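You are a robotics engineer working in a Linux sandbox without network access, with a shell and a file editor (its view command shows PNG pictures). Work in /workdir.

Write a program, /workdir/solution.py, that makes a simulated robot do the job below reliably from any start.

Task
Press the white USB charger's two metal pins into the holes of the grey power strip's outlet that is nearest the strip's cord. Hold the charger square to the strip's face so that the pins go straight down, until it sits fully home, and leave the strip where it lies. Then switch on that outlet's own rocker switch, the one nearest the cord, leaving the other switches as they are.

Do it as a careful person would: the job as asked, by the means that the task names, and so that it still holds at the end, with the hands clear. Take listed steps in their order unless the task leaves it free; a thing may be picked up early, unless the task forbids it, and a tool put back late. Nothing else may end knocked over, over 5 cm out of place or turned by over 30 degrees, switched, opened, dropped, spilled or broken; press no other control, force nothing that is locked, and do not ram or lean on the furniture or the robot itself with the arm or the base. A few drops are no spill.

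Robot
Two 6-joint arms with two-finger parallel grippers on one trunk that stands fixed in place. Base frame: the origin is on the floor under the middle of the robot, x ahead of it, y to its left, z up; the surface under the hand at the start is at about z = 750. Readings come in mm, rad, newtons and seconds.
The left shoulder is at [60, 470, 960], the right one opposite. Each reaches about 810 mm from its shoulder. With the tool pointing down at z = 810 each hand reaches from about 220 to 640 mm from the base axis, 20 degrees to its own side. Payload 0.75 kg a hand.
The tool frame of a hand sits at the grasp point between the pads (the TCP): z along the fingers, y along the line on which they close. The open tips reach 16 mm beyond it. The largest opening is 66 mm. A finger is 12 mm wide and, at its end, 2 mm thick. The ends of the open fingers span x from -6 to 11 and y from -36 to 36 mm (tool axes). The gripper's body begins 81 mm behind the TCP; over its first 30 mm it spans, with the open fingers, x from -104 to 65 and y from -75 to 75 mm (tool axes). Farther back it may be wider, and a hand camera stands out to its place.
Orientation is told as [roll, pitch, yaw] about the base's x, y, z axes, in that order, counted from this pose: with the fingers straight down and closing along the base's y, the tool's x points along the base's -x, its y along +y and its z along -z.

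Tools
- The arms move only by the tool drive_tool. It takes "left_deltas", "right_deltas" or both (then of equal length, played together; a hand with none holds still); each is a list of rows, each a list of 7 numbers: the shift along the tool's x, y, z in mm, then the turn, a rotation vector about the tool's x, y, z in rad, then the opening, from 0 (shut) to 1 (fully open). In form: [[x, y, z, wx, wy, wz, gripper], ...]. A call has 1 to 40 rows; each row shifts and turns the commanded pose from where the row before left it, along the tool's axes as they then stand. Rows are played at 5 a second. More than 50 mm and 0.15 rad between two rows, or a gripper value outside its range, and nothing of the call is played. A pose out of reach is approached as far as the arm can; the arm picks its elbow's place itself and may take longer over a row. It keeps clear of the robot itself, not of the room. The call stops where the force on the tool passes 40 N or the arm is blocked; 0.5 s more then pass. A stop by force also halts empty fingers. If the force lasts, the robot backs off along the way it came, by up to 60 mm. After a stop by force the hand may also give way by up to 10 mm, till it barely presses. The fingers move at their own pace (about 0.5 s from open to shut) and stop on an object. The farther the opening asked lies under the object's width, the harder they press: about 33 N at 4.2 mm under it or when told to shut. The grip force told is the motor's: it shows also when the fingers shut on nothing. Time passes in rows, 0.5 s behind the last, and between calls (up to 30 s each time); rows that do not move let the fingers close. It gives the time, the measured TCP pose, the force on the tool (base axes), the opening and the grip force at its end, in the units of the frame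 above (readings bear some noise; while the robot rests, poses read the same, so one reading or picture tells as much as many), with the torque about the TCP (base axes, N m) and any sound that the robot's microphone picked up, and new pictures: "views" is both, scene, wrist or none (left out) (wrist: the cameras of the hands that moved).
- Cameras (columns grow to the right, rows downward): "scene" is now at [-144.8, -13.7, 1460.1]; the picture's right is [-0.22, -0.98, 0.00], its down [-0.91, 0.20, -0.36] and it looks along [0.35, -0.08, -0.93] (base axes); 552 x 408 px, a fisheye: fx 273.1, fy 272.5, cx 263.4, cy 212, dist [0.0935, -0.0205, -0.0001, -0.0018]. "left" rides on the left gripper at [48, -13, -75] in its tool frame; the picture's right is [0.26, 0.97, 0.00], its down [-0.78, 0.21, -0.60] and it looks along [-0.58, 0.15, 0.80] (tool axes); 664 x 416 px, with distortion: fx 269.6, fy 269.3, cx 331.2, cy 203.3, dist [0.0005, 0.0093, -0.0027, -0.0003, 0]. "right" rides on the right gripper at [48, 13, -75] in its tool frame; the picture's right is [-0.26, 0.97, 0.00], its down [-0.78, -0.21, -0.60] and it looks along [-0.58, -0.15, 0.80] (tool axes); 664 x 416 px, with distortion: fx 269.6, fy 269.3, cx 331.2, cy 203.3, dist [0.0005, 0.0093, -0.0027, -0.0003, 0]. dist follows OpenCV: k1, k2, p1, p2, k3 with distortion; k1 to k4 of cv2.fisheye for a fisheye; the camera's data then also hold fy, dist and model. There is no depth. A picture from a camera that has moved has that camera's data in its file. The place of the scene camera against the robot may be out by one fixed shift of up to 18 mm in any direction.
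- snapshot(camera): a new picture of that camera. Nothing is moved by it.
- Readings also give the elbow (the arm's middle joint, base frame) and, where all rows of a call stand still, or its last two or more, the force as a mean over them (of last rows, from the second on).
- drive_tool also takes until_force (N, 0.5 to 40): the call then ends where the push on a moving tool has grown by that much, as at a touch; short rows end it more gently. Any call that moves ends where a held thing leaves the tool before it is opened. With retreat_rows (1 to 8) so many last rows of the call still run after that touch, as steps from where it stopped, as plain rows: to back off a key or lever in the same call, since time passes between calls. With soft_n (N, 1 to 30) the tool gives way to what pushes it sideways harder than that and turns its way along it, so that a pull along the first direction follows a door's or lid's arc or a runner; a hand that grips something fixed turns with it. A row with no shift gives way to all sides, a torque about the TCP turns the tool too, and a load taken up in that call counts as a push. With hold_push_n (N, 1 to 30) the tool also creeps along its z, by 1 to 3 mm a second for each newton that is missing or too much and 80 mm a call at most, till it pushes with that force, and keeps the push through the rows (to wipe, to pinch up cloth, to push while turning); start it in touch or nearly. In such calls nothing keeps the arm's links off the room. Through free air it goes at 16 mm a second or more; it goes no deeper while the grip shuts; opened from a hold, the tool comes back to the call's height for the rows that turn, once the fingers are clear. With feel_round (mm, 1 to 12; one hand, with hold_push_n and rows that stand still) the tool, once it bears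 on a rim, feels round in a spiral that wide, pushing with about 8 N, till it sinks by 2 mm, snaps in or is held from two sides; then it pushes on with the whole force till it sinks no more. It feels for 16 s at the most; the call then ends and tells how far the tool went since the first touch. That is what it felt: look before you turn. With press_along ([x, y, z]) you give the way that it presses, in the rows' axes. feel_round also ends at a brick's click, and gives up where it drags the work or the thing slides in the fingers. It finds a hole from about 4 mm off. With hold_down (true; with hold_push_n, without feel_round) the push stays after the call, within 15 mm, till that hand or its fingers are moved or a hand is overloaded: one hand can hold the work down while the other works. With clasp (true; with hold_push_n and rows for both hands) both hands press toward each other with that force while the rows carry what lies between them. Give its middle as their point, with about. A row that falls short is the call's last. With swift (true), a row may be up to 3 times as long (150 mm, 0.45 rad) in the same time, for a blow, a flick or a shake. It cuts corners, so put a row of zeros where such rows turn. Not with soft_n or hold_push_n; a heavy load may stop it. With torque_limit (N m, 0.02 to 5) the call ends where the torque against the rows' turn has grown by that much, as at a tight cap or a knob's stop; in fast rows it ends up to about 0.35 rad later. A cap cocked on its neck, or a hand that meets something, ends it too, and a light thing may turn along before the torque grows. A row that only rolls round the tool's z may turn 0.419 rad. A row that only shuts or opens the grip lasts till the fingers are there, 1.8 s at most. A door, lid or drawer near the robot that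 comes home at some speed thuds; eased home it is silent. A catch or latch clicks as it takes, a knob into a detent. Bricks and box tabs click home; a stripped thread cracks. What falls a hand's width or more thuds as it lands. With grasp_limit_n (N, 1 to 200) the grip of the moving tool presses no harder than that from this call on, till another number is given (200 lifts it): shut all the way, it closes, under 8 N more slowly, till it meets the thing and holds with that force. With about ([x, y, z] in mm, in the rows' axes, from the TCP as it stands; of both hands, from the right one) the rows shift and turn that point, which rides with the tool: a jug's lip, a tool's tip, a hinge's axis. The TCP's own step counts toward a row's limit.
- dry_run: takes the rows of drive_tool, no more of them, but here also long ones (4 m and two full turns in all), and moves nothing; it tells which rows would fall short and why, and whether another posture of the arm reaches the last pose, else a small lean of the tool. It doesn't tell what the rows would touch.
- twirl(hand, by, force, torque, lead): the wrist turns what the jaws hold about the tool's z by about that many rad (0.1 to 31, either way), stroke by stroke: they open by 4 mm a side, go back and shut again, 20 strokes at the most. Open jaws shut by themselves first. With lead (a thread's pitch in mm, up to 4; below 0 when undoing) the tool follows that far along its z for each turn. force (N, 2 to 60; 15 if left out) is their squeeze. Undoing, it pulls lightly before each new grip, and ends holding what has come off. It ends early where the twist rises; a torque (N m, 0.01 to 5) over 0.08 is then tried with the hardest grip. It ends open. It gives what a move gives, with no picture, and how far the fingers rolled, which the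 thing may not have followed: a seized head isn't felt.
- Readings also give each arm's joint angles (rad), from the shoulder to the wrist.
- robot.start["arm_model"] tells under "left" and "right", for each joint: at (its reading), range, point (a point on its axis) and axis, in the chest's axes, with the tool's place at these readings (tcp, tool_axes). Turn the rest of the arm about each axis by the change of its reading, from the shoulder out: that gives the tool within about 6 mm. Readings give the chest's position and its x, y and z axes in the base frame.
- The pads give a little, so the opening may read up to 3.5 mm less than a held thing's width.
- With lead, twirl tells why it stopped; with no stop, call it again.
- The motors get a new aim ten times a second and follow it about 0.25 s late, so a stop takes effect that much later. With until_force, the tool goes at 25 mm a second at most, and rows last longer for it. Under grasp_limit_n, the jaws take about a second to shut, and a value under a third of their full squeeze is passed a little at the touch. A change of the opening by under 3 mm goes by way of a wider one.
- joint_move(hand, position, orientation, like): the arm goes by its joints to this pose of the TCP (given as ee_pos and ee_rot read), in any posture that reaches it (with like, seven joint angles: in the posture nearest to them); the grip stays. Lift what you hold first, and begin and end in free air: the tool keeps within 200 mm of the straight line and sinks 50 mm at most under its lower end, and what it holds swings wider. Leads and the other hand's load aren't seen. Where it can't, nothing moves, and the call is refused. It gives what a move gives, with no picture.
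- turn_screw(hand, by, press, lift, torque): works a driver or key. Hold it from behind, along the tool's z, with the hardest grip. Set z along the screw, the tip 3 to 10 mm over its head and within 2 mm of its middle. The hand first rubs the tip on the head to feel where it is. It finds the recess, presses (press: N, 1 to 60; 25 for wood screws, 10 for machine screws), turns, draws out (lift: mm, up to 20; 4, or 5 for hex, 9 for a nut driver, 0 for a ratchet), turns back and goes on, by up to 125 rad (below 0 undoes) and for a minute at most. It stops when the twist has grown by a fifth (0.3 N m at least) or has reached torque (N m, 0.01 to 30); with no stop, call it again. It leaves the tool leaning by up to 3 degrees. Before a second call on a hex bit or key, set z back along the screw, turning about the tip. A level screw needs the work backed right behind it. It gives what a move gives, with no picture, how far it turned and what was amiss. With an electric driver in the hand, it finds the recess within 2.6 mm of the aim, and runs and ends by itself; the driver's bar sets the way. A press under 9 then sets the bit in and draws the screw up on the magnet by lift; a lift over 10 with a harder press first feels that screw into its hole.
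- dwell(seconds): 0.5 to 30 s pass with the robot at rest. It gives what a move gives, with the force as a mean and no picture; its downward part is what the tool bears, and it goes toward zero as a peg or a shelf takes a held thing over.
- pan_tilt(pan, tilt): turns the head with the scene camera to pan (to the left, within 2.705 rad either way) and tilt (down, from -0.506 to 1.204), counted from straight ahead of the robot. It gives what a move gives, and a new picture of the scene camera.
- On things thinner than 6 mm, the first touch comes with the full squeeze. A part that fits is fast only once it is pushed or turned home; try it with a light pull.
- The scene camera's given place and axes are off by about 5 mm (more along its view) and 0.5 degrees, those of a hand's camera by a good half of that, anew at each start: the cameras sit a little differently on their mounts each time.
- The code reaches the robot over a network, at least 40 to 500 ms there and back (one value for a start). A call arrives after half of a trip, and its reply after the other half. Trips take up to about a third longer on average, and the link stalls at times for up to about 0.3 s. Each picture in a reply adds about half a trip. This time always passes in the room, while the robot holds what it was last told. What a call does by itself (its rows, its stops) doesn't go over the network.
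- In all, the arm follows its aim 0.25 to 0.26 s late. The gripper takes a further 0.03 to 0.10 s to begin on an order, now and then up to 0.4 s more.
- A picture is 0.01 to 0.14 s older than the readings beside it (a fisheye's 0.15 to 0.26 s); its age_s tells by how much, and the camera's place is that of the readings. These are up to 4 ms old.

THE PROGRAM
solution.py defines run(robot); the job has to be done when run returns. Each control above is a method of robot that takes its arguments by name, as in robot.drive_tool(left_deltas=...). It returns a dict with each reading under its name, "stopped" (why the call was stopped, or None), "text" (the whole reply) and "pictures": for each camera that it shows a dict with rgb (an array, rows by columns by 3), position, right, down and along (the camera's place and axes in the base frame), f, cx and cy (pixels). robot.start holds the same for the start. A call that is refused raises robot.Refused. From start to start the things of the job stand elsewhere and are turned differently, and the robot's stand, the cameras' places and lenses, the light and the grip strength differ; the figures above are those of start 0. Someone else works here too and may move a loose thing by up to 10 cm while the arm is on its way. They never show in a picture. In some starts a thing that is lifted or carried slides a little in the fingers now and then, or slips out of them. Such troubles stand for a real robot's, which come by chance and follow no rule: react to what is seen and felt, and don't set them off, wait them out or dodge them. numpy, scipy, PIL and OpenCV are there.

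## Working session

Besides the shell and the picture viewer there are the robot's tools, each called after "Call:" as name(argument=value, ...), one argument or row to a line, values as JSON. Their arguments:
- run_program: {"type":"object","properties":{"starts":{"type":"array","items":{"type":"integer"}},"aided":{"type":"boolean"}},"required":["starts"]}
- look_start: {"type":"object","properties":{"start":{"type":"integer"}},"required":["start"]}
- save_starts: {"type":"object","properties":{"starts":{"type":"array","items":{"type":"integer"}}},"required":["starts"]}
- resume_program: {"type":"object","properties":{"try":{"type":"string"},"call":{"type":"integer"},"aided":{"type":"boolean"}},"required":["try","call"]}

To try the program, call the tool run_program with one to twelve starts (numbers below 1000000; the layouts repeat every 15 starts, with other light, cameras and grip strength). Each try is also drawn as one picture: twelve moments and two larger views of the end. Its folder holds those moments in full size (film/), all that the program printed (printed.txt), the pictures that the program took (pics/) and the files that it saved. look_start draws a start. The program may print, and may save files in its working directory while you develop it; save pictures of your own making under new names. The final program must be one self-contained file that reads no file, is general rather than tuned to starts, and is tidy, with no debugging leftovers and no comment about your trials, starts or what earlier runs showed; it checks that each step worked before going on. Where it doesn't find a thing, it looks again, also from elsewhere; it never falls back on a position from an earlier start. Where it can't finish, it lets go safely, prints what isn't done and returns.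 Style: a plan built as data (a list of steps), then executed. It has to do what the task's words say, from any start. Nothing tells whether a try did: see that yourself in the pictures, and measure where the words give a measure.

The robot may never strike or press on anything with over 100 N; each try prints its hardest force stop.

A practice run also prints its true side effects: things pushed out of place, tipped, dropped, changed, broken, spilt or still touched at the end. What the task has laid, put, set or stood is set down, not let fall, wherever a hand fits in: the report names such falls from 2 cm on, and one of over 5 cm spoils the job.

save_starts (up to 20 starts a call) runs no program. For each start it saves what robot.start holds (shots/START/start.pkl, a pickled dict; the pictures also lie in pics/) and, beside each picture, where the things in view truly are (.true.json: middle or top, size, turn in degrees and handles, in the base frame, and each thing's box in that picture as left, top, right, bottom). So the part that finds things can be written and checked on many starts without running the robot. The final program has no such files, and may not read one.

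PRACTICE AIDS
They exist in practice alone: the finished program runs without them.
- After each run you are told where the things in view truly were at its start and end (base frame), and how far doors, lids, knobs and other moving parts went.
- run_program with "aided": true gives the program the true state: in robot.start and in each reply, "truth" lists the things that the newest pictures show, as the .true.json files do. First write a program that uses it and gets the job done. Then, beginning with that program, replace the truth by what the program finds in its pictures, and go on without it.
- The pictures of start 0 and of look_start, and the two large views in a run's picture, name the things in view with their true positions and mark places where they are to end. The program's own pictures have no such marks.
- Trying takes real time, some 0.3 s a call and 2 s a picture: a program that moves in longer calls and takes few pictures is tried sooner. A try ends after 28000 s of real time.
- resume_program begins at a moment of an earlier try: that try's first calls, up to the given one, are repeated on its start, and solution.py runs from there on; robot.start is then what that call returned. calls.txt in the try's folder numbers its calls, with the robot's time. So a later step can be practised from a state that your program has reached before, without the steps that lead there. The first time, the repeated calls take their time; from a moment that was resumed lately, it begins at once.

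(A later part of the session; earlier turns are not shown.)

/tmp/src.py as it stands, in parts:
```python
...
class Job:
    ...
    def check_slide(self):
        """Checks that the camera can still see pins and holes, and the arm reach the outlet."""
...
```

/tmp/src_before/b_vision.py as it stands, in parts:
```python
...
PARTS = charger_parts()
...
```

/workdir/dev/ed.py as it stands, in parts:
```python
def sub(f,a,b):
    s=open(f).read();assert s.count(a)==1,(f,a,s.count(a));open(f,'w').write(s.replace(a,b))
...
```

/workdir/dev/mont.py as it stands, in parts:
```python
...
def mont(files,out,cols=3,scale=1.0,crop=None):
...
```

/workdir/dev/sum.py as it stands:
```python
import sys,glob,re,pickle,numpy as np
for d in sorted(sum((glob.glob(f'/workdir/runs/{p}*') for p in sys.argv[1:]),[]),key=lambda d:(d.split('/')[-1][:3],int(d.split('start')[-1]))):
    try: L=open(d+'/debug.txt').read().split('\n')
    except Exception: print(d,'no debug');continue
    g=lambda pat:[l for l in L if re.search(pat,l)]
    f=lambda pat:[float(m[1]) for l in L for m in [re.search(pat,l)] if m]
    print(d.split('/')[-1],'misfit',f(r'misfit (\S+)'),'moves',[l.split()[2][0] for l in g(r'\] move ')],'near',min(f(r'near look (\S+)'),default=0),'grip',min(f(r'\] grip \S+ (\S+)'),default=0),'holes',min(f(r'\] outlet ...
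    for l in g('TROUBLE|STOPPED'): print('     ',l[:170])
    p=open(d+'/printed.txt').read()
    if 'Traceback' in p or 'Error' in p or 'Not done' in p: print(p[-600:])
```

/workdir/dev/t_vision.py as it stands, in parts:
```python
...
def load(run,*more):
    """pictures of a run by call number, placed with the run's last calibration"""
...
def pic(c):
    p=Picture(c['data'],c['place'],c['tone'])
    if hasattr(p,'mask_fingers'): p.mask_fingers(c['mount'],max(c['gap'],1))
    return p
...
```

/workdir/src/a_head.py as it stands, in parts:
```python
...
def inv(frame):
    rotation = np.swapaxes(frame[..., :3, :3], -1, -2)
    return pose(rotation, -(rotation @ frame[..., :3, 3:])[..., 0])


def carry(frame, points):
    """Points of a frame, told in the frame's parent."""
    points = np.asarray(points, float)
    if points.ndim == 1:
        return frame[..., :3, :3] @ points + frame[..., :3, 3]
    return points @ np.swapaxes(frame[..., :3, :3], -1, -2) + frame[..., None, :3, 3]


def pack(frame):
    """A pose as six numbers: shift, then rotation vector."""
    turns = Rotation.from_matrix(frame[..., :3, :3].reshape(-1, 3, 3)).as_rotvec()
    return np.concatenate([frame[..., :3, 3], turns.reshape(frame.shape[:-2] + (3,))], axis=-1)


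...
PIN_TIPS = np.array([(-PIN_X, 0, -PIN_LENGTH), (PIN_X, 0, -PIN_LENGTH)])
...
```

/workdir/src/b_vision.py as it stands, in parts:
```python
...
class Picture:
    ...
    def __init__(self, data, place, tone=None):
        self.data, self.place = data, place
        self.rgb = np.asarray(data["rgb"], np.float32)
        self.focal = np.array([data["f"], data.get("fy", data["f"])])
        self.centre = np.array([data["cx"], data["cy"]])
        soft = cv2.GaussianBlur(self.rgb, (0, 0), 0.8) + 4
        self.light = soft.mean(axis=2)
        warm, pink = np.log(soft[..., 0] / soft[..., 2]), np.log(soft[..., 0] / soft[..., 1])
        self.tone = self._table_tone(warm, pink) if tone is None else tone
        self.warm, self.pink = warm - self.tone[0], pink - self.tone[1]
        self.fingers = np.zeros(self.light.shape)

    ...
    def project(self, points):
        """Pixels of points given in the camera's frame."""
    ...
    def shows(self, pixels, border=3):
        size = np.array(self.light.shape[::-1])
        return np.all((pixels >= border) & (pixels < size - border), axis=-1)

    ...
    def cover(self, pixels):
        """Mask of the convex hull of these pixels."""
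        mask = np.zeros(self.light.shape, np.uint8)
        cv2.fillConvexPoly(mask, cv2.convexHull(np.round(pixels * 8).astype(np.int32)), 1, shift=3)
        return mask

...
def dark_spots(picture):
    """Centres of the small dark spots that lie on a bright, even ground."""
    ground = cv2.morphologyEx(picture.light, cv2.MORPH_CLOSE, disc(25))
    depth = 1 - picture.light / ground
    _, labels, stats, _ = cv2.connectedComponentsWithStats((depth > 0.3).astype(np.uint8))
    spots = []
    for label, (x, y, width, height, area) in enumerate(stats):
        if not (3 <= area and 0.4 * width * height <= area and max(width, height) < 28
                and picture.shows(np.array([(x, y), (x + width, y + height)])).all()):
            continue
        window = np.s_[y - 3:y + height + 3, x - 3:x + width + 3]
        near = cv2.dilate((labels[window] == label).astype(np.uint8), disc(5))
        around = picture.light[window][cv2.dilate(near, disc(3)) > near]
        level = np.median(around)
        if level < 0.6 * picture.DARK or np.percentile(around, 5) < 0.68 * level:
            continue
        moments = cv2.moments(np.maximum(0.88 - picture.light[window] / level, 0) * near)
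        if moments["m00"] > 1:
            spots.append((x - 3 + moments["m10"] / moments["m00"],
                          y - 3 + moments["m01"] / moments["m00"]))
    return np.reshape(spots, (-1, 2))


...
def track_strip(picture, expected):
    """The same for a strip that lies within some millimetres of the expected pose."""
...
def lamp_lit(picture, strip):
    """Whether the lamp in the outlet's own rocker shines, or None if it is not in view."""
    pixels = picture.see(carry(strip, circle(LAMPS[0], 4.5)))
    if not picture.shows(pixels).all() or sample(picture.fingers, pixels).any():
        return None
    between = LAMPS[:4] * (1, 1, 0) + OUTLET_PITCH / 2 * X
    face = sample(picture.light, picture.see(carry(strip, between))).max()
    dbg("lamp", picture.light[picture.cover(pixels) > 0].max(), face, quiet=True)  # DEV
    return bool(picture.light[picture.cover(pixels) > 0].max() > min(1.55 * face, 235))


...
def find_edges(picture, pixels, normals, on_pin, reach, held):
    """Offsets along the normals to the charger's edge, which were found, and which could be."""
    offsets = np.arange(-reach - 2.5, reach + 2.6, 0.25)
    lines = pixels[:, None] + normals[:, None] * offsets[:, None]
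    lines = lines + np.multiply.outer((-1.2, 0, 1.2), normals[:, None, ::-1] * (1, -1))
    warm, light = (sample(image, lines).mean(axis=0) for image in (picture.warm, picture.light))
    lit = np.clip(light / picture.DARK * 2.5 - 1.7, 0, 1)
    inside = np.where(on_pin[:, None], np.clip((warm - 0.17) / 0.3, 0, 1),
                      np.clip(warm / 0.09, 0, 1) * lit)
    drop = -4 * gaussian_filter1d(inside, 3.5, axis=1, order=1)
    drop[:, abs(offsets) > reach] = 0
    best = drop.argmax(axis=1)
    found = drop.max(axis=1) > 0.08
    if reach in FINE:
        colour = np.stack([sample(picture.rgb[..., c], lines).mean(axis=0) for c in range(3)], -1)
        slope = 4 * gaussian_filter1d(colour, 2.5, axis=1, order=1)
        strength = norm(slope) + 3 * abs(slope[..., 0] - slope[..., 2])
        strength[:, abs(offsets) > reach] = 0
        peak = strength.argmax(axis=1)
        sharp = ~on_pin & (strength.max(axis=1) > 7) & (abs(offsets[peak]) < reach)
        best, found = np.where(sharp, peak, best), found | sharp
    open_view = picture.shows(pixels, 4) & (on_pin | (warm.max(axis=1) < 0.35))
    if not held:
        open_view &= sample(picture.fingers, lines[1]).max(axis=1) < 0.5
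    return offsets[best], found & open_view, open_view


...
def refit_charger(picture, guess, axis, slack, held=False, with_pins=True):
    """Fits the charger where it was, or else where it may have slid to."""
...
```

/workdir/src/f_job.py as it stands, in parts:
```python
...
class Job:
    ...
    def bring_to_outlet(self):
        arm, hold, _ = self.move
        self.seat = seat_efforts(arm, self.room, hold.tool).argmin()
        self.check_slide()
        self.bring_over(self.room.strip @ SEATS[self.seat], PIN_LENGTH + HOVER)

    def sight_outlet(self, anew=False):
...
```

```bash
cd /workdir; python3 dev/sum.py 013; grep -v "glide\|travel\|  way" runs/013_start26/debug.txt | cut -c1-200
```

```text
013_start16 misfit [1.95] moves ['r', 'l'] near 0.85 grip 0.84 holes 7.0 looks 3 pokes 1 pre [0.99] insp [('0.96', '-0.29'), ('0.97', '0.31')]
013_start17 misfit [0.78] moves ['r', 'l'] near 0.88 grip 0.86 holes 9.0 looks 3 pokes 1 pre [1.0] insp [('0.98', '-0.27'), ('1.00', '-0.3')]
013_start26 misfit [1.37] moves ['r', 'l', 'l'] near 0.86 grip 0.86 holes 8.0 looks 10 pokes 1 pre [0.99] insp [('0.94', '-0.17'), ('0.99', '0.68')]
      [133] TROUBLE the pins do not come to stand over the holes
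[0] == find the strip
[9] strip 12 [441.93 -32.13 783.72] False
[11] strip 12 [446.17 -31.14 785.08] False
[17] strip 12 [438.8  -19.7  778.45] False
[19] strip 12 [446.54 -14.58 778.6 ] False
[22] strip 15 [440.5  -20.21 777.38] False
[22] == calibrate the arms
[53] calibrated 12 misfit 1.37 strip [445.93 -26.12 782.78] -5.78
[53] left [-0.04 -0.15  0.48  0.76 -1.6   1.11] [ 1.3   3.31  2.04 -0.26  0.07  0.  ]
[53] right [-0.47 -0.06  0.03  0.77  0.19  3.29] [ 0.66 -1.01  5.27 -0.03  0.16  0.18]
[53] == find the charger
[60]    sighted [0.95 1.   0.95 1.   0.95 1.   0.97 0.38 0.97 0.38 0.95 1.  ]
[60] charger [ 353.85 -134.7   768.3 ] up [ 0.01  1.   -0.  ] pins [ 1.   -0.05  0.  ] scene [ 353.53 -132.1   768.78]
[60] == lay the charger handy
[60] move right [ 0.   -0.01 -1.  ] 58.00 0.00 (array([ 300.  , -150.  ,  768.77]), array([ 0.26, -0.97, -0.  ]))
[64] near look 0.96 1.00 [ 0.43  0.59 -0.01 -0.73 -0.23  0.11]
[66] near look 0.97 1.00 [-0.27 -0.08 -0.01  0.14  0.05 -0.17]
[70] grip 30.90 0.94 1.00 [-0.51  1.34  1.07  0.96  0.61 -0.25]
[72] grip 30.90 0.94 1.00 [-0.44  1.31  1.08  0.98  0.53 -0.36]
[74]      press 0.00 [-0.26  0.23  3.59] [2.2, 3.2, 5.9] []
[75]      press 0.00 [3.28 3.29 3.67] [-4.9, -6.0, 5.3] []
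[76]      press 1.50 [1.25 0.22 1.69] [8.5, 8.2, 9.3] []
[77]      press 1.50 [1.34 0.41 1.88] [-10.2, -12.4, 7.5] []
[88]    sighted [0.99 1.   0.99 1.   0.99 1.   0.75 0.62 0.79 0.52 0.99 1.  ]
[88] charger [ 301.71 -148.34  768.82] up [0. 1. 0.] pins [ 0.26 -0.96 -0.  ] scene [ 300.8  -146.89  768.78]
[88] move left [ 0.17 -0.62 -0.77] 58.00 0.07 None
[88] == take the charger
[96] near look 0.94 1.00 [ 0.16  0.47 -0.39 -0.55 -0.23  0.17]
[101] near look 0.91 1.00 [ 0.27  0.69 -0.62 -0.03 -0.09 -0.42]
[106] grip 30.90 0.92 1.00 [ 0.12 -0.   -0.38  0.09  0.2   0.3 ]
[106] == bring it to the outlet
[108] == steer the pins over the holes
[109] grip 30.80 0.88 1.00 [ 0.19  0.23  0.02  2.72 -0.3  -0.03]
[109] outlet 9 [ 0.59 -0.21  0.18 -0.18 -0.09  0.07]
[109]    tips [ 4.2   2.15 30.24] [ 2.95 -0.71  0.16]
[114] grip 30.80 0.87 1.00 [ 0.2   0.36 -0.02  3.4  -0.21  0.38]
[114] outlet 11 [-0.22  0.19  0.08 -0.06 -0.06 -0.09]
[114]    tips [ 0.31  1.   10.46] [0.77 0.35 0.72]
[118] grip 30.80 0.88 0.93 [ 0.16  0.78 -0.09  4.33 -0.22 -0.6 ]
[118] slid 0.89 4.38 [-10.94  87.26  29.27] [1.36  inf]
[118] outlet 9 [ 0.45 -0.8  -0.38 -0.19 -0.21  0.38]
[118]    tips [-0.79  2.    1.68] [ 1.26  0.23 -1.29]
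[121] grip 30.80 0.89 1.00 [ 0.19  0.39 -0.02  3.04 -0.25 -0.16]
[121] outlet 9 [-0.52  1.05  0.02 -0.05 -0.07 -0.36]
[121]    tips [ 0.37 -1.96  2.79] [-1.63 -0.09  0.84]
[127] grip 30.80 0.87 1.00 [ 0.19  0.41 -0.03  3.3  -0.22  0.06]
[127] outlet 11 [ 0.36 -0.41 -0.11 -0.05 -0.12  0.16]
[127]    tips [1.91 1.93 3.71] [ 0.2  -0.01  0.33]
[133] grip 30.80 0.90 1.00 [ 0.2   0.38 -0.03  3.25 -0.25 -0.05]
[133] outlet 11 [-0.18  0.25  0.02 -0.12 -0.08 -0.01]
[133]    tips [ 1.14 -0.49  6.38] [-0.08 -0.48 -0.14]
[133] TROUBLE the pins do not come to stand over the holes
[133] == find the strip
[138] grip 30.80 0.88 1.00 [ 0.24 -0.15 -0.22  2.52 -0.16  0.27]
[141]      press 0.00 [2.28 0.45 4.05] [-7.6, 15.7, 6.7] []
[142]      press 0.00 [ 2.34 -0.25  3.87] [-0.9, 5.5, 7.4] []
[143]      press 1.50 [ 2.15 -0.14  3.67] [3.7, -6.6, 10.5] []
[154] strip 12 [445.74 -25.5  782.93] True
[154] == calibrate the arms
[154] == find the charger
[161]    sighted [1.   1.   1.   1.   1.   0.   0.71 0.53 0.71 0.55 1.   1.  ]
[161] charger [ 304.   -148.72  768.97] up [0.01 1.   0.01] pins [ 0.25 -0.97 -0.01] scene [ 302.1  -147.01  768.78]
[161] == lay the charger handy
[161] move left [ 0.16 -0.62 -0.77] 58.00 0.57 None
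[161] == take the charger
[169] near look 0.93 1.00 [ 0.14  0.53 -0.7  -0.38 -0.23  0.11]
[173] near look 0.86 1.00 [-0.05  0.65  0.01  0.07 -0.04 -0.29]
[178] grip 30.80 0.90 1.00 [ 0.18  0.09 -0.33 -0.6   0.12  0.08]
[178] == bring it to the outlet
[180] == steer the pins over the holes
[181] grip 30.80 0.90 1.00 [ 0.25  0.26 -4.61  8.   -0.35 -0.21]
[181] slid 5.58 8.01 [-10.37  90.18  28.04] [0.9 inf]
[181] outlet 9 [ 0.61 -0.87 -0.23 -0.16 -0.09  0.1 ]
[181]    tips [ 3.3   2.31 23.88] [ 8.07 -0.53  0.26]
[184] grip 30.80 0.88 1.00 [ 0.24  0.27 -4.61  8.1  -0.28 -0.05]
[184] slid 5.60 8.11 [-10.16  90.24  27.87] [0.91  inf]
[184] outlet 9 [-0.18  0.24  0.02 -0.17 -0.09 -0.01]
[184]    tips [-0.35  0.57  8.85] [0.22 0.08 0.18]
[192] grip 30.80 0.88 0.99 [ 0.21  0.67 -4.66  9.45 -0.14 -0.47]
[192] slid 5.77 9.46 [-10.87  90.41  25.84] [0.89  inf]
[192] outlet 9 [ 0.5  -0.55 -0.42 -0.5  -0.21  0.17]
[192]    tips [-1.29  2.93  1.54] [ 1.92 -0.2  -0.91]
[195] grip 30.80 0.87 1.00 [ 0.23  0.31 -4.6   7.77 -0.35 -0.51]
[195] slid 5.50 7.80 [-10.81  89.97  28.4 ] [0.91  inf]
[195] outlet 8 [-0.19 -0.14 -0.27 -0.46 -0.19  0.07]
[195]    tips [-0.33 -0.56  2.02] [-1.87 -0.11  0.11]
[195] == set the pins into the holes
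[196]      press 0 [ 0.83 -0.77 13.97] [-13.7, 11.9, 5.7] []
[197]      press 0 [ 0.83 -1.   13.76] [-6.1, 5.5, 8.8] []
[198]      press 1.50 [ 0.87 -1.02 13.75] [-1.6, 0.7, 9.6] []
[199]      press 3.00 [ 1.03 -1.11 13.63] [-0.1, 2.0, 12.2] []
[200]      press 6.00 [-0.17  0.46  6.68] [7.1, -3.7, 12.8] []
[201]      press 6.00 [-0.11  0.05  5.75] [-5.1, 6.0, 18.7] []
[202]      press 6.00 [-0.06 -0.19  5.44] [-4.3, 5.7, 19.2] []
[203] grip 30.80 0.86 0.00 [ 0.2   0.32 -4.48  7.78 -0.37 -0.52]
[203]    depth [-0.12 -0.36 -8.43]
[203] == press the charger in
[204]      press 6 [ 0.04 -0.26  5.56] [-4.1, 6.5, 18.6] []
[205]      press 9 [-0.1  -0.29  1.85] [-9.2, 8.1, 21.2] ['heard: snap']
[206]      press 9 [ 0.02 -0.31  1.6 ] [5.7, -1.9, 20.7] []
[207]      press 12 [ 0.12 -0.32  1.53] [-13.1, 12.0, 27.9] []
[208]      press 14 [ 0.04 -0.3   1.4 ] [7.8, -5.1, 30.0] []
[209] grip 30.80 0.87 0.00 [ 0.21  0.36 -4.44  7.8  -0.37 -0.51]
[209]    depth [  0.06  -0.4  -12.58]
[212] == see that it sits fully home
[218] lamp 144.53 140.28
[218] inspect 12 [-0.8   0.26  0.21 -0.09  0.01 -0.23] 0.94 [ 0.49 -0.18 -0.17] False
[218] == switch the outlet on
[218] poke right 3.28 lean 20.00 [-0.98 -0.07 -0.17  0.14  0.31 -0.94] [ 5.83 -0.98 16.  ]
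[222] before poke 0.99 [-0.16 -0.28  0.  ]
[224]      press 0.00 [ 0.16 -0.21  5.18] [3.4, 4.6, 5.4] []
[225]      press 0.00 [-0.15 -0.88  3.56] [-6.5, -6.3, 3.7] []
[226]      press 0.00 [-0.09 -0.48  2.57] [-13.9, -14.4, 6.1] []
[227]      press 0.00 [1.58 0.18 1.78] [-13.2, -12.6, 5.8] ['heard: click']
[228]      press 1.50 [1.73 0.2  1.47] [13.4, 11.5, 10.5] []
[229]      press 3.00 [1.56 0.11 1.59] [-4.6, -5.8, 9.0] []
[230]      press 6.00 [ 1.5  -0.1   1.38] [6.3, 5.2, 14.0] []
[230] poked [  6.87 -37.25   3.38]
[235] lamp 246.05 130.53
[235] inspect 12 [ 0.07  0.15 -0.11 -0.16 -0.12 -0.08] 0.99 [ 0.53 -0.17  0.68] True
[235] == withdraw the hands
```

```bash
cd /workdir; awk -F'[][]' '$2>=106 && $2<=134' runs/013_start26/debug.txt | cut -c1-230; awk -F'[][]' '$2>=180 && $2<=196' runs/013_start26/debug.txt | cut -c1-230; cat dev/mont.py
```

```text
[106] grip 30.90 0.92 1.00 [ 0.12 -0.   -0.38  0.09  0.2   0.3 ]
[106] == bring it to the outlet
[106]      way left 0 spare 20.73 to [ 0.71  0.85  1.21  1.04  0.84 -1.65]
[108]      travel left [4.27 0.63 5.58]
[108] == steer the pins over the holes
[109] grip 30.80 0.88 1.00 [ 0.19  0.23  0.02  2.72 -0.3  -0.03]
[109] outlet 9 [ 0.59 -0.21  0.18 -0.18 -0.09  0.07]
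[109]    tips [ 4.2   2.15 30.24] [ 2.95 -0.71  0.16]
[110]      glide left [4.56 1.84 1.32] 0.55 dq [-6.49  0.37 -5.59 -3.15 -1.27 -2.23] lag [ 4.32 -1.96 14.46 20.59 -6.47 -7.18]
[111]      glide left [ 1.04  1.28 -0.75] 0.78 dq [ -0.86  -0.29  -2.88 -16.86  -1.19   4.58] lag [  7.41 -23.26  17.34  26.55  -2.14 -11.2 ]
[112]      glide left [-0.05  1.24 -1.42] 0.55 dq [-0.68 -1.04  5.19 -1.56 -3.26  6.58] lag [  5.69 -23.18  12.15  22.15   0.    -6.39]
[113]      glide left [ 0.25  0.83 -0.7 ] 0.49 dq [-0.38 -1.06  2.51 -3.67 -2.8   8.79] lag [ 5.56 -0.9  -5.82 15.72  5.14 -6.6 ]
[114] grip 30.80 0.87 1.00 [ 0.2   0.36 -0.02  3.4  -0.21  0.38]
[114] outlet 11 [-0.22  0.19  0.08 -0.06 -0.06 -0.09]
[114]    tips [ 0.31  1.   10.46] [0.77 0.35 0.72]
[115]      glide left [-0.4  -0.57  0.86] 0.35 dq [ 0.9  -1.12  0.1   1.68  0.43  5.78] lag [  3.42   1.54  -5.92  20.47   5.02 -12.96]
[116]      glide left [ 0.28  0.55 -1.83] 0.87 dq [  1.08   0.86  -0.1  -10.22  -5.55  -4.86] lag [ 2.33  0.68  3.77 21.5  -0.92 -8.1 ]
[117]      glide left [-0.01  0.26 -0.66] 0.31 dq [ 0.58 -0.09  0.13 -5.36 -2.08  0.61] lag [ 1.62  0.77  3.38 25.83  7.1  -5.76]
[118] grip 30.80 0.88 0.93 [ 0.16  0.78 -0.09  4.33 -0.22 -0.6 ]
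[118] slid 0.89 4.38 [-10.94  87.26  29.27] [1.36  inf]
[118] outlet 9 [ 0.45 -0.8  -0.38 -0.19 -0.21  0.38]
[118]    tips [-0.79  2.    1.68] [ 1.26  0.23 -1.29]
[119]      glide left [ 0.03 -0.67 -0.57] 0.30 dq [ 0.31  4.46 -7.74 -5.93  4.32  9.9 ] lag [  7.1  -50.35  19.89  31.76  -5.25 -18.  ]
[120]      glide left [-0.16 -0.21 -0.03] 0.22 dq [-0.21  0.68  1.02  6.39  0.76 -4.53] lag [  4.87 -51.03  18.88  25.37  -6.01 -13.47]
[121] grip 30.80 0.89 1.00 [ 0.19  0.39 -0.02  3.04 -0.25 -0.16]
[121] outlet 9 [-0.52  1.05  0.02 -0.05 -0.07 -0.36]
[121]    tips [ 0.37 -1.96  2.79] [-1.63 -0.09  0.84]
[122]      glide left [-0.05 -0.77  0.71] 0.37 dq [ 1.62 -0.74 -1.72 -2.54 -1.77 -1.94] lag [  5.49 -24.46   0.94  15.87   8.87  -4.39]
[123]      glide left [-1.96 -0.22 -2.53] 0.62 dq [ 0.92  5.68 -2.52 -1.24  7.15  4.38] lag [  0.7   -4.91  21.39  26.61   1.72 -15.25]
[124]      glide left [-0.36  0.14 -2.21] 0.71 dq [ 1.07  2.72  0.55 -2.26 -3.19 11.74] lag [ -0.37 -53.75  21.26  22.26  -2.81 -16.29]
[125]      glide left [ 0.25 -0.54  1.19] 0.31 dq [ 1.16 -2.71  1.55  1.78 -4.24  3.6 ] lag [ -1.66 -51.04  10.19  24.83   6.46 -17.07]
[126]      glide left [2.35 1.14 0.8 ] 0.19 dq [-4.09  0.33 -3.12 -1.07  1.49  0.5 ] lag [ 2.29 -5.23  4.25 16.95  5.28 -8.14]
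[127] grip 30.80 0.87 1.00 [ 0.19  0.41 -0.03  3.3  -0.22  0.06]
[127] outlet 11 [ 0.36 -0.41 -0.11 -0.05 -0.12  0.16]
[127]    tips [1.91 1.93 3.71] [ 0.2  -0.01  0.33]
[128]      glide left [ 0.38 -0.21  1.5 ] 0.42 dq [-0.42 -1.54 -1.78 -1.07  1.79 -4.53] lag [  5.35  -3.69  14.6   25.9    3.48 -12.55]
[129]      glide left [-1.02  1.56 -2.96] 0.23 dq [-0.22 -0.51 10.83  5.46 -5.27 -8.61] lag [ 3.62 -3.18 10.43 14.9   2.46 -4.89]
[130]      glide left [-0.92  1.25 -2.75] 0.26 dq [ 0.02  0.14  8.66  4.06 -4.51 -5.29] lag [ 3.58 -3.32 -5.12 12.89 12.01 -0.11]
[131]      glide left [-1.42  0.27 -0.92] 0.48 dq [ 0.09  1.26  0.51 -1.44  5.59 -5.09] lag [  3.75 -28.3   -6.05  14.33   6.73  -6.14]
[132]      glide left [ 0.08 -0.29  2.6 ] 0.32 dq [ 0.54 -5.49  2.04 -0.33 -1.08 -1.98] lag [  3.38 -45.55   0.66  19.     2.77  -9.04]
[133] grip 30.80 0.90 1.00 [ 0.2   0.38 -0.03  3.25 -0.25 -0.05]
[133] outlet 11 [-0.18  0.25  0.02 -0.12 -0.08 -0.01]
[133]    tips [ 1.14 -0.49  6.38] [-0.08 -0.48 -0.14]
[133] TROUBLE the pins do not come to stand over the holes
[133] == find the strip
[180]      travel left [ 3.38 -0.91  3.34]
[180] == steer the pins over the holes
[181] grip 30.80 0.90 1.00 [ 0.25  0.26 -4.61  8.   -0.35 -0.21]
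[181] slid 5.58 8.01 [-10.37  90.18  28.04] [0.9 inf]
[181] outlet 9 [ 0.61 -0.87 -0.23 -0.16 -0.09  0.1 ]
[181]    tips [ 3.3   2.31 23.88] [ 8.07 -0.53  0.26]
[182]      glide left [3.3  0.74 2.25] 0.44 dq [-4.06 -1.24 -4.77 -0.73 -0.98  0.44] lag [  1.99  -1.32  13.64  20.3    5.67 -12.93]
[183]      glide left [-0.21  0.66 -1.49] 0.17 dq [ 0.08 -0.15  4.96  2.8  -3.97 -5.06] lag [ 4.48 -1.18  8.68  9.15  1.87 -1.92]
[184] grip 30.80 0.88 1.00 [ 0.24  0.27 -4.61  8.1  -0.28 -0.05]
[184] slid 5.60 8.11 [-10.16  90.24  27.87] [0.91  inf]
[184] outlet 9 [-0.18  0.24  0.02 -0.17 -0.09 -0.01]
[184]    tips [-0.35  0.57  8.85] [0.22 0.08 0.18]
[185]      glide left [ 0.55 -0.53  0.84] 0.19 dq [ 0.57 -0.77 -1.03  1.37 -2.49 -0.37] lag [  1.34  -0.41  -4.7   18.93   8.16 -12.56]
[186]      glide left [ 0.15  0.18 -0.99] 0.33 dq [-0.76  2.67 -1.1   1.58  1.34  3.13] lag [ 1.95 -3.08  2.75 17.35  7.19 -6.09]
[187]      glide left [ 2.24  0.66 -0.49] 0.59 dq [-1.05 -0.35 -0.06 -1.65 -9.14 -0.87] lag [  5.57  -2.73   1.7   19.     1.24 -11.69]
[188]      glide left [ 0.65 -0.47  0.89] 0.27 dq [ 0.26 -0.87  0.11  4.69 -2.65 -2.9 ] lag [  5.47 -23.75   1.82  14.73  10.13  -4.76]
[189]      glide left [-1.16 -0.05 -0.88] 0.54 dq [ 0.65  1.96 -2.7  -7.46  4.73 -0.08] lag [ 3.32 -4.69  4.8  12.52  5.4  -9.62]
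[190]      glide left [-1.06  0.35 -0.85] 0.27 dq [ 0.84 -1.86  8.3   8.63 -3.04 -5.79] lag [  1.11 -43.96   0.38  10.99   2.2   -1.08]
[191]      glide left [-0.97  1.61 -1.81] 0.60 dq [ -1.08  -0.92   6.41  -2.11   0.62 -12.24] lag [  2.04  -3.77 -13.39   6.     7.82  -0.34]
[192] grip 30.80 0.88 0.99 [ 0.21  0.67 -4.66  9.45 -0.14 -0.47]
[192] slid 5.77 9.46 [-10.87  90.41  25.84] [0.89  inf]
[192] outlet 9 [ 0.5  -0.55 -0.42 -0.5  -0.21  0.17]
[192]    tips [-1.29  2.93  1.54] [ 1.92 -0.2  -0.91]
[193]      glide left [ 1.22 -0.52  3.35] 0.75 dq [-0.27 -4.19 -5.56 -9.55  0.4   0.37] lag [  2.31   0.42   5.94  22.63   3.78 -12.05]
[194]      glide left [-0.29 -0.03 -0.56] 0.33 dq [ 0.05  0.66  4.31 11.56 -0.74 -8.66] lag [ 3.56  1.03  1.63 11.06  5.86  2.05]
[195] grip 30.80 0.87 1.00 [ 0.23  0.31 -4.6   7.77 -0.35 -0.51]
[195] slid 5.50 7.80 [-10.81  89.97  28.4 ] [0.91  inf]
[195] outlet 8 [-0.19 -0.14 -0.27 -0.46 -0.19  0.07]
[195]    tips [-0.33 -0.56  2.02] [-1.87 -0.11  0.11]
[195] == set the pins into the holes
[196]      press 0 [ 0.83 -0.77 13.97] [-13.7, 11.9, 5.7] []
import sys
from PIL import Image, ImageDraw
def mont(files,out,cols=3,scale=1.0,crop=None):
    ims=[Image.open(f).convert('RGB') for f in files]
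    if crop: ims=[i.crop(crop) for i in ims]
    ims=[i.resize((int(i.width*scale),int(i.height*scale)),Image.BICUBIC) for i in ims]
    w=max(i.width for i in ims);h=max(i.height for i in ims)
    W=Image.new('RGB',(w*min(cols,len(ims)),h*((len(ims)+cols-1)//cols)))
    for k,(i,f) in enumerate(zip(ims,files)):
        ImageDraw.Draw(i).text((3,3),'/'.join(f.split('/')[-3:]).replace('pics/',''),fill=(255,255,0))
        W.paste(i,((k%cols)*w,(k//cols)*h))
    W.save(out)
if __name__=='__main__':
    mont(sys.argv[4:],sys.argv[1],int(sys.argv[2]),float(sys.argv[3]))
```

```bash
cd /workdir; python3 - <<'E'
import sys;sys.path.insert(0,'dev')
from mont import mont
d='runs/013_start26/'
mont([d+f'seen_{k}.jpg' for k in (118,121,192,195)],'/tmp/m.png',2,1.2,(400,60,1050,620))
E
```

```text
(no output)
```

View /tmp/m.png

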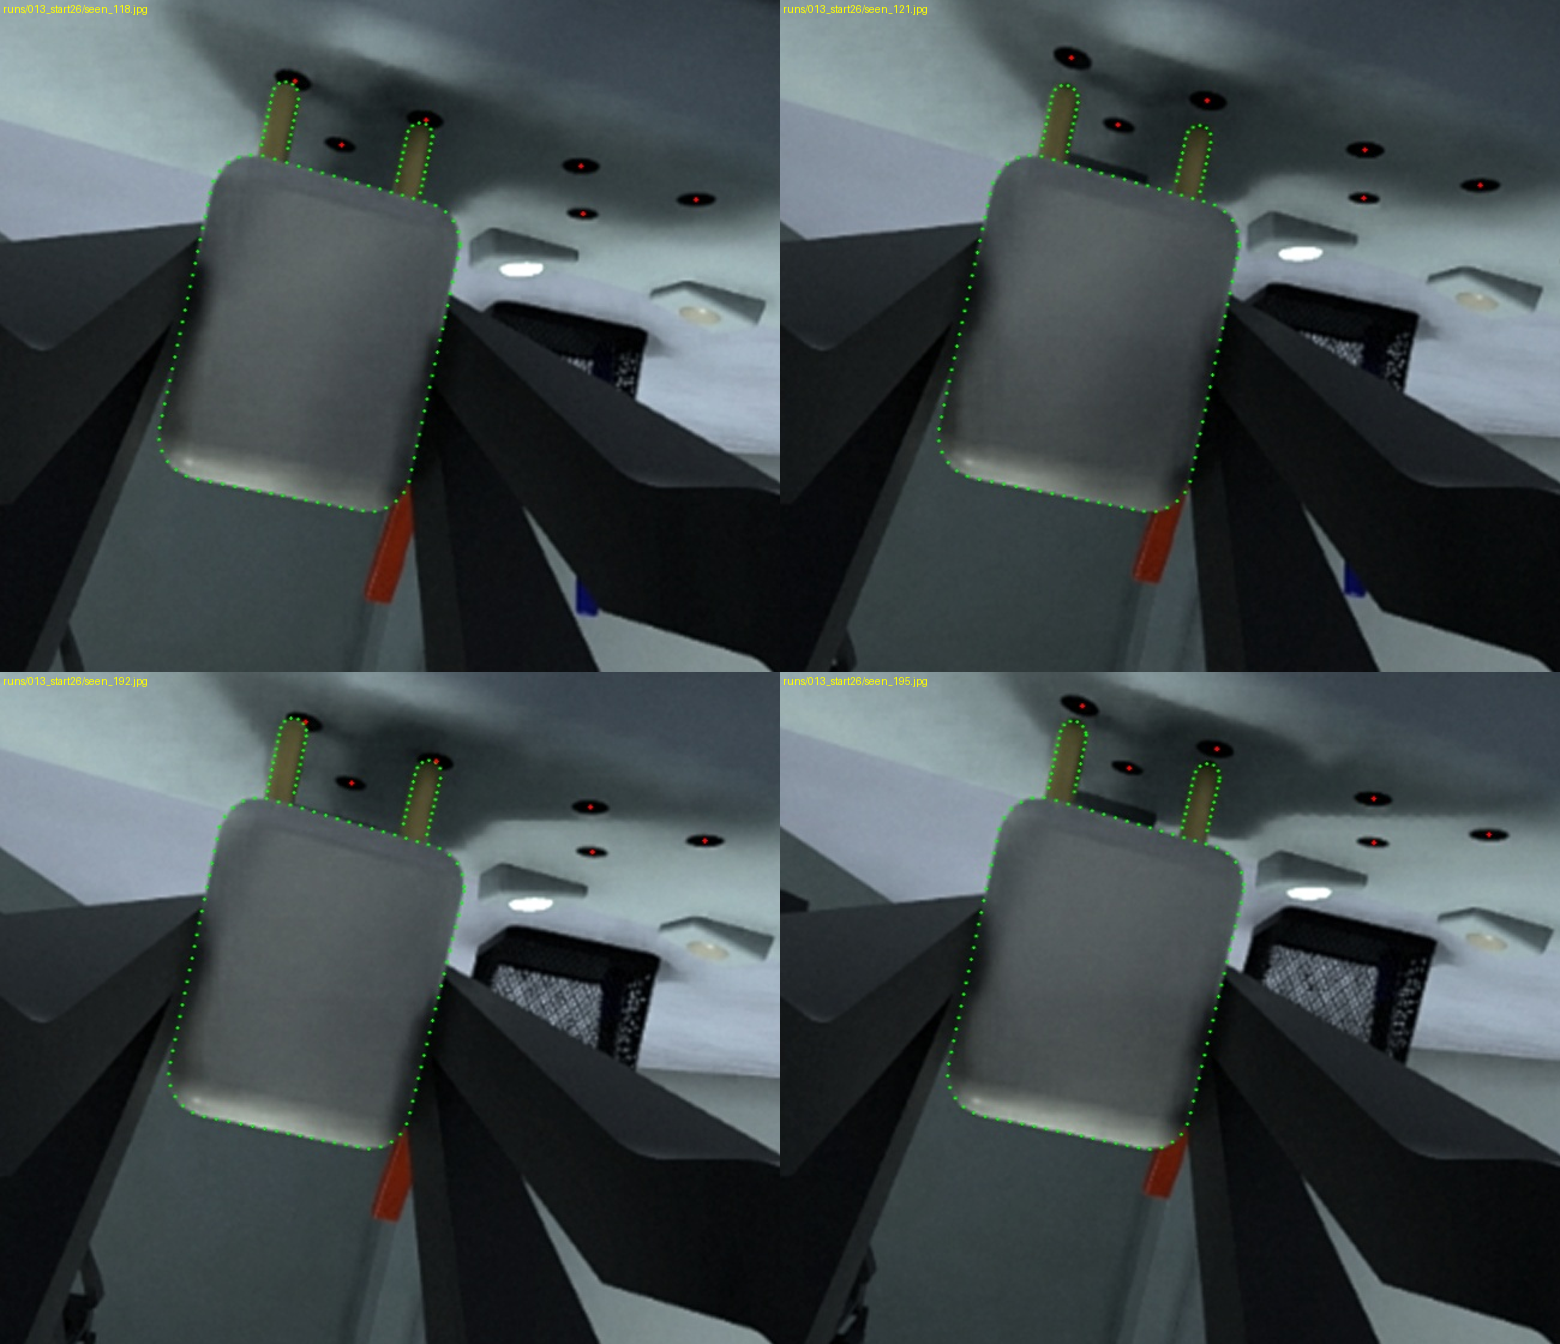

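```bash
cd /workdir; cat dev/ed.py dev/t_vision.py dev/replay.py; ls cases
```

```text
def sub(f,a,b):
    s=open(f).read();assert s.count(a)==1,(f,a,s.count(a));open(f,'w').write(s.replace(a,b))
def between(f,a,b,new):
    s=open(f).read();i=s.index(a);j=s.index(b,i) if b else len(s);open(f,'w').write(s[:i]+new+s[j:])
A,B,C,D,P,J=['/workdir/src/'+n for n in ('a_head.py','b_vision.py','c_room.py','d_arm.py','e_plan.py','f_job.py')]
import sys,pickle,time,json,glob
src=''.join(open(f).read() for f in sorted(glob.glob('/workdir/src/?_*.py')))
exec(compile(src,'src','exec'))
open('/tmp/src.py','w').write(src)
np.set_printoptions(precision=2,suppress=True,linewidth=200)
def truth(s):
    T={}
    for c in ['scene','left','right']:
        for t in json.load(open(f'/workdir/shots/{s}/pics/000_{c}.true.json'))['things']: T.setdefault(t['name'],t)
    return T
def true_strip(T):
    h=(T['power strip']['yaw']-90)*DEG
    if 'fifth outlet switch' not in T: return flat_pose(*T['power strip']['centre'][:2],783,h)@shift((-79,18.5,0))
    return flat_pose(*T['fifth outlet switch']['centre'][:2],783,h)@shift((0,37,0))
class Fake:
    def __init__(s,start): s.start=start
def dbg(*a,**k): pass
def load(run,*more):
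    """pictures of a run by call number, placed with the run's last calibration"""
    L=pickle.load(open(f'/workdir/runs/{run}/log.pkl','rb'))
    st=pickle.load(open(sorted(glob.glob(f'/workdir/runs/{run}/state_*.pkl'))[-1],'rb'))
    arms={n:Arm(Fake(L[0][3]),n) for n in ('left','right')}
    for a,o in zip(arms.values(),st['arms']): vars(a).update(o)
    for m in more: L+=pickle.load(open(f'/workdir/runs/{m}/log.pkl','rb'))[1:]
    P={}
    for n,name,kw,r in L[1:]:
        for h,a in arms.items():
            if h in r.get('pictures',{}) and h+'_deltas' in kw:
                a.note(r);P[n]=(lambda d=r['pictures'][h],pl=a.tool@a.mount,t=a.tone:Picture(d,pl,t)),r,a
    return P,st,L
def overlay(picture,chargers,k=2,crop=None):
    im=cv2.resize(np.clip(picture.rgb*1.4,0,255).astype(np.uint8)[...,::-1],None,fx=k,fy=k,interpolation=cv2.INTER_CUBIC)
    for c,col in zip(chargers,[(0,255,0),(0,0,255),(255,100,0)]):
        for p in picture.project(carry(c,outline(picture,c,True)[0][::2])): cv2.circle(im,tuple(int(v) for v in ((p+.5)*k-.5)*8),6,col,-1,cv2.LINE_AA,3)
    if crop:
        x,y=(picture.project(carry(chargers[0],BODY_MIDDLE))*k).astype(int);im=np.pad(im,((crop,crop),(crop,crop),(0,0)))[y:y+2*crop,x:x+2*crop]
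    return im
def cases(pattern='*',**want):
    out=[]
    for f in sorted(glob.glob(f'/workdir/cases/{pattern}.pkl')):
        out+=[c for c in pickle.load(open(f,'rb')) if all(c[k] in (v if isinstance(v,tuple) else (v,)) for k,v in want.items())]
    return out
def pic(c):
    p=Picture(c['data'],c['place'],c['tone'])
    if hasattr(p,'mask_fingers'): p.mask_fingers(c['mount'],max(c['gap'],1))
    return p
def sheet(ims,cols,out):
    ims=ims+[0*ims[0]]*(-len(ims)%cols)
    cv2.imwrite(out,np.vstack([np.hstack(ims[i:i+cols]) for i in range(0,len(ims),cols)]))
"""replay.py RUN...: runs the run's own solution.py against its logged replies; saves the vision calls to cases/RUN.pkl"""
import sys,pickle,os,numpy as np,cv2
for run in sys.argv[1:]:
    d=f'/workdir/runs/{run}';L=pickle.load(open(d+'/log.pkl','rb'))
    G={};exec(compile(open(d+'/solution.py').read(),'sol','exec'),G)
    G['dbg']=lambda *a,**k:None;G['checkpoint']=lambda *a:None;G['print']=lambda *a,**k:None
    class End(BaseException):pass
    class R:
        Refused=type('Refused',(Exception,),{});start=L[0][3];n=0
        def __getattr__(s,name):
            def call(**kw):
                R.n+=1
                if R.n>=len(L) or L[R.n][1]!=name: raise End()
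                return L[R.n][3]
            return call
    cases=[];depth=[0];cur={}
    look=G['Arm'].look
    def mylook(self):
        p=look(self);cur.update(gap=self.gap,mount=self.mount,hand=self.name);return p
    G['Arm'].look=mylook
    def wrap(name):
        f=G[name]
        def g(picture,*a,**k):
            depth[0]+=1
            try:r=f(picture,*a,**k)
            finally:depth[0]-=1
            if depth[0]==0:
                caller=sys._getframe(1).f_code.co_name
                cases.append(dict(run=run,call=R.n,fn=name,caller=caller,data=picture.data,place=picture.place,tone=picture.tone,args=a,kw=k,result=tuple(r) if isinstance(r,tuple) else r,truth=[t for t in L[R.n][3].get('truth') or [] if t['name'] in ('USB charger','power strip')],**cur))
            return r
        G[name]=g
    for n in ('refit_charger','sight_charger','sight_plugged','track_strip','lamps_lit','sight_strip','fit_charger'):wrap(n)
    try:G['_run'](R())
    except End:print(run,'ended early at',R.n,'of',len(L))
    except Exception as e:print(run,'exc',repr(e)[:80])
    pickle.dump(cases,open(f'/workdir/cases/{run}.pkl','wb'));print(run,len(cases),flush=True)
011_start0.pkl
011_start3.pkl
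011_start7.pkl
012_start16.pkl
012_start17.pkl
012_start19.pkl
012_start20.pkl
012_start21.pkl
012_start23.pkl
012_start24.pkl
012_start25.pkl
012_start26.pkl
012_start27.pkl
012_start28.pkl
012_start29.pkl
```

```bash
cd /workdir; sed -i "s/'lamps_lit'/'lamp_lit'/" dev/replay.py; python3 dev/replay.py 013_start16 013_start17 013_start26
cat > dev/t22.py <<'E'
exec(open('/workdir/dev/t_vision.py').read())
import collections
tot=[]
for f in sorted(glob.glob('/workdir/cases/01[23]*.pkl')):
    cs=pickle.load(open(f,'rb'))
    tr={c['call']:c for c in cs if c['fn']=='track_strip' and c['caller']=='sight_outlet'}
    rows=[];last=None
    for c in cs:
        if c['call'] in tr and c['fn']=='refit_charger':
            p=pic(c);m=refit_charger(p,*c['args'],**c['kw'])
            if hasattr(p,'hide'): p.hide(m.pose)
            s=track_strip(p,*tr[c['call']]['args'])
            if s is None: print('none',c['run'],c['call']);continue
            tips=carry(inv(s.pose)@m.pose,PIN_TIPS).mean(axis=0)
            cur=(c['call'],m.pose,p.place@s.pose)
            if last and cur[0]-last[0]<12:
                dg=pack(inv(last[1])@m.pose);ds=pack(inv(last[2])@cur[2])
                dt=carry(inv(last[1])@m.pose,PIN_TIPS).mean(axis=0)-PIN_TIPS.mean(axis=0)
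                tot.append([*dt,*ds[:3],tips[2]])
                if abs(dt[1])>0.6 or abs(ds[1])>0.6: print(c['run'],c['call'],'h',round(tips[2],1),'dtip',dt,'dstrip',ds[:3],s.holes.sum(),round(m.pins,2))
            last=cur
tot=np.array(tot);print(len(tot),np.median(abs(tot),axis=0),np.percentile(abs(tot),90,axis=0))
E
python3 dev/t22.py
```

```text
013_start16 39
013_start17 38
013_start26 63
none 012_start17 110
012_start17 173 h -12.8 dtip [ -0.77 -30.11   6.34] dstrip [-1.47  8.43  0.3 ] 9 0.0
012_start19 185 h -11.5 dtip [ -0.93 -12.91  -0.42] dstrip [-2.19  5.08  0.77] 7 0.0
012_start19 284 h 3.0 dtip [-0.02  0.13 -0.02] dstrip [ 0.37 -1.11 -0.23] 9 1.0
012_start19 286 h 2.3 dtip [ 0.01 -0.06  0.01] dstrip [-0.34  1.01  0.38] 7 1.0
012_start20 147 h -12.6 dtip [-0.05  0.63  0.28] dstrip [-0.01  1.24 -0.3 ] 8 0.0
012_start23 121 h 0.7 dtip [ 0.03  1.   -2.1 ] dstrip [-0.14  0.14  0.09] 9 0.96
012_start23 147 h -13.2 dtip [ 0.21 -1.61  0.08] dstrip [-0.17  0.97 -0.18] 8 0.0
012_start24 115 h -13.0 dtip [-0.16 -0.46  0.26] dstrip [0.1  1.85 0.03] 8 0.0
none 012_start25 128
012_start26 122 h -8.1 dtip [0.01 0.04 0.  ] dstrip [-0.38  0.7   0.08] 8 0.22
none 012_start26 128
none 012_start27 133
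012_start28 83 h -7.9 dtip [ 0.13 -0.85  0.08] dstrip [ 1.64 -1.79 -1.32] 6 0.2
012_start28 89 h -9.3 dtip [-0.62 -7.71 -0.99] dstrip [-0.48  3.68  0.37] 8 0.0
012_start29 110 h 2.9 dtip [ 0.05  0.34 -0.04] dstrip [-0.07 -0.67  0.37] 9 1.0
013_start26 118 h 1.7 dtip [-0.03  0.63 -0.1 ] dstrip [ 0.45 -0.8  -0.45] 9 0.93
013_start26 121 h 2.8 dtip [ 0.04 -0.68  0.1 ] dstrip [-0.52  1.05  0.4 ] 9 1.0
013_start26 192 h 1.5 dtip [-0.05  0.69 -0.1 ] dstrip [ 0.5  -0.55 -0.44] 9 0.99
013_start26 195 h 2.0 dtip [ 0.07 -0.72  0.12] dstrip [-0.19 -0.14  0.15] 8 1.0
61 [0.03 0.15 0.03 0.19 0.36 0.25 8.27] [ 0.13  0.72  0.17  0.59  1.11  0.45 12.76]
```

```bash
cd /workdir; python3 - <<'E'
exec(open('dev/ed.py').read())
for f in (B,):
    s=open(f).read().replace('self.fingers','self.hidden').replace('picture.fingers','picture.hidden');open(f,'w').write(s)
sub(B,'''            self.hidden[(near > 0) & (self.light < self.DARK)] = 1
''','''            self.hidden[(near > 0) & (self.light < self.DARK)] = 1

    def mask_charger(self, charger):
        """Marks the pixels of a charger at this pose in the camera's frame."""
        for part in PARTS:
            self.hidden[self.cover(self.project(carry(charger, part))) > 0] = 1
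''')
sub(B,'''        if level < 0.6 * picture.DARK or np.percentile(around, 5) < 0.68 * level:
''','''        if (level < 0.6 * picture.DARK or np.percentile(around, 5) < 0.68 * level
                or picture.hidden[window][near > 0].any()):
''')
sub(B,'''    open_view = picture.shows(pixels, 4) & (on_pin | (warm.max(axis=1) < 0.35))
''','''    open_view = picture.shows(pixels, 4) & np.where(on_pin, light.min(axis=1) > picture.DARK / 2,
                                                    warm.max(axis=1) < 0.35)
''')
sub(J,'''        self.check_slide()
        sighting = track_strip''','''        self.check_slide()
        picture.mask_charger(inv(self.move.arm.mount) @ self.grip)
        sighting = track_strip''')
E
sed -i "s/hasattr(p,'hide'): p.hide(m.pose)/1: p.mask_charger(m.pose)/" dev/t22.py; grep -n "fingers" src/b_vision.py; python3 dev/t22.py
```

```text
85:    def mask_fingers(self, mount, gap):
86:        """Marks the dark pixels that lie where the fingers stand at this opening."""
none 012_start17 110
012_start17 173 h -12.8 dtip [ -0.87 -30.3    6.59] dstrip [-1.47  8.43  0.3 ] 9 0.0
012_start19 179 h -8.6 dtip [ -0.51 -18.08  -0.16] dstrip [-0.07 -0.4  -0.72] 7 1.0
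012_start19 185 h -11.5 dtip [-0.4   4.92  2.04] dstrip [-2.19  5.08  0.77] 7 0.0
012_start19 284 h 3.0 dtip [-0.01  0.08 -0.01] dstrip [ 0.27 -0.93 -0.19] 8 1.0
012_start19 286 h 2.3 dtip [ 0.   -0.03 -0.  ] dstrip [-0.25  0.83  0.34] 7 1.0
012_start20 147 h -12.6 dtip [-0.06  0.48  0.3 ] dstrip [-0.01  1.24 -0.3 ] 8 0.0
012_start23 121 h 0.7 dtip [ 0.06  0.71 -2.07] dstrip [-0.14  0.14  0.09] 9 1.0
012_start23 147 h -13.2 dtip [-0.25 -1.62  0.14] dstrip [-0.17  0.97 -0.18] 8 0.0
012_start24 115 h -13.0 dtip [-0.09 -0.74  0.29] dstrip [0.1  1.85 0.03] 8 0.0
012_start25 122 h -5.6 dtip [ -0.18 -15.23   2.31] dstrip [ 1.08  0.54 -0.01] 6 0.88
none 012_start25 128
012_start26 122 h -7.2 dtip [ -0.41 -20.47   0.95] dstrip [-0.38  0.7   0.08] 8 0.91
none 012_start26 128
none 012_start27 133
012_start28 83 h -7.9 dtip [ 0.16 -0.81  0.08] dstrip [ 1.64 -1.79 -1.32] 6 0.19
012_start28 89 h -9.3 dtip [-0.65 -7.75 -0.98] dstrip [-0.48  3.68  0.37] 8 0.0
012_start29 110 h 3.0 dtip [ 0.04  0.2  -0.03] dstrip [-0.07 -0.67  0.33] 8 1.0
013_start26 118 h 1.8 dtip [-0.01  0.06 -0.01] dstrip [ 0.45 -0.8  -0.45] 9 1.0
013_start26 121 h 2.8 dtip [ 0.   -0.1   0.01] dstrip [-0.52  1.05  0.4 ] 9 1.0
61 [0.03 0.14 0.02 0.21 0.36 0.22 8.34] [ 0.18  1.62  0.3   0.59  1.05  0.45 12.76]
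```

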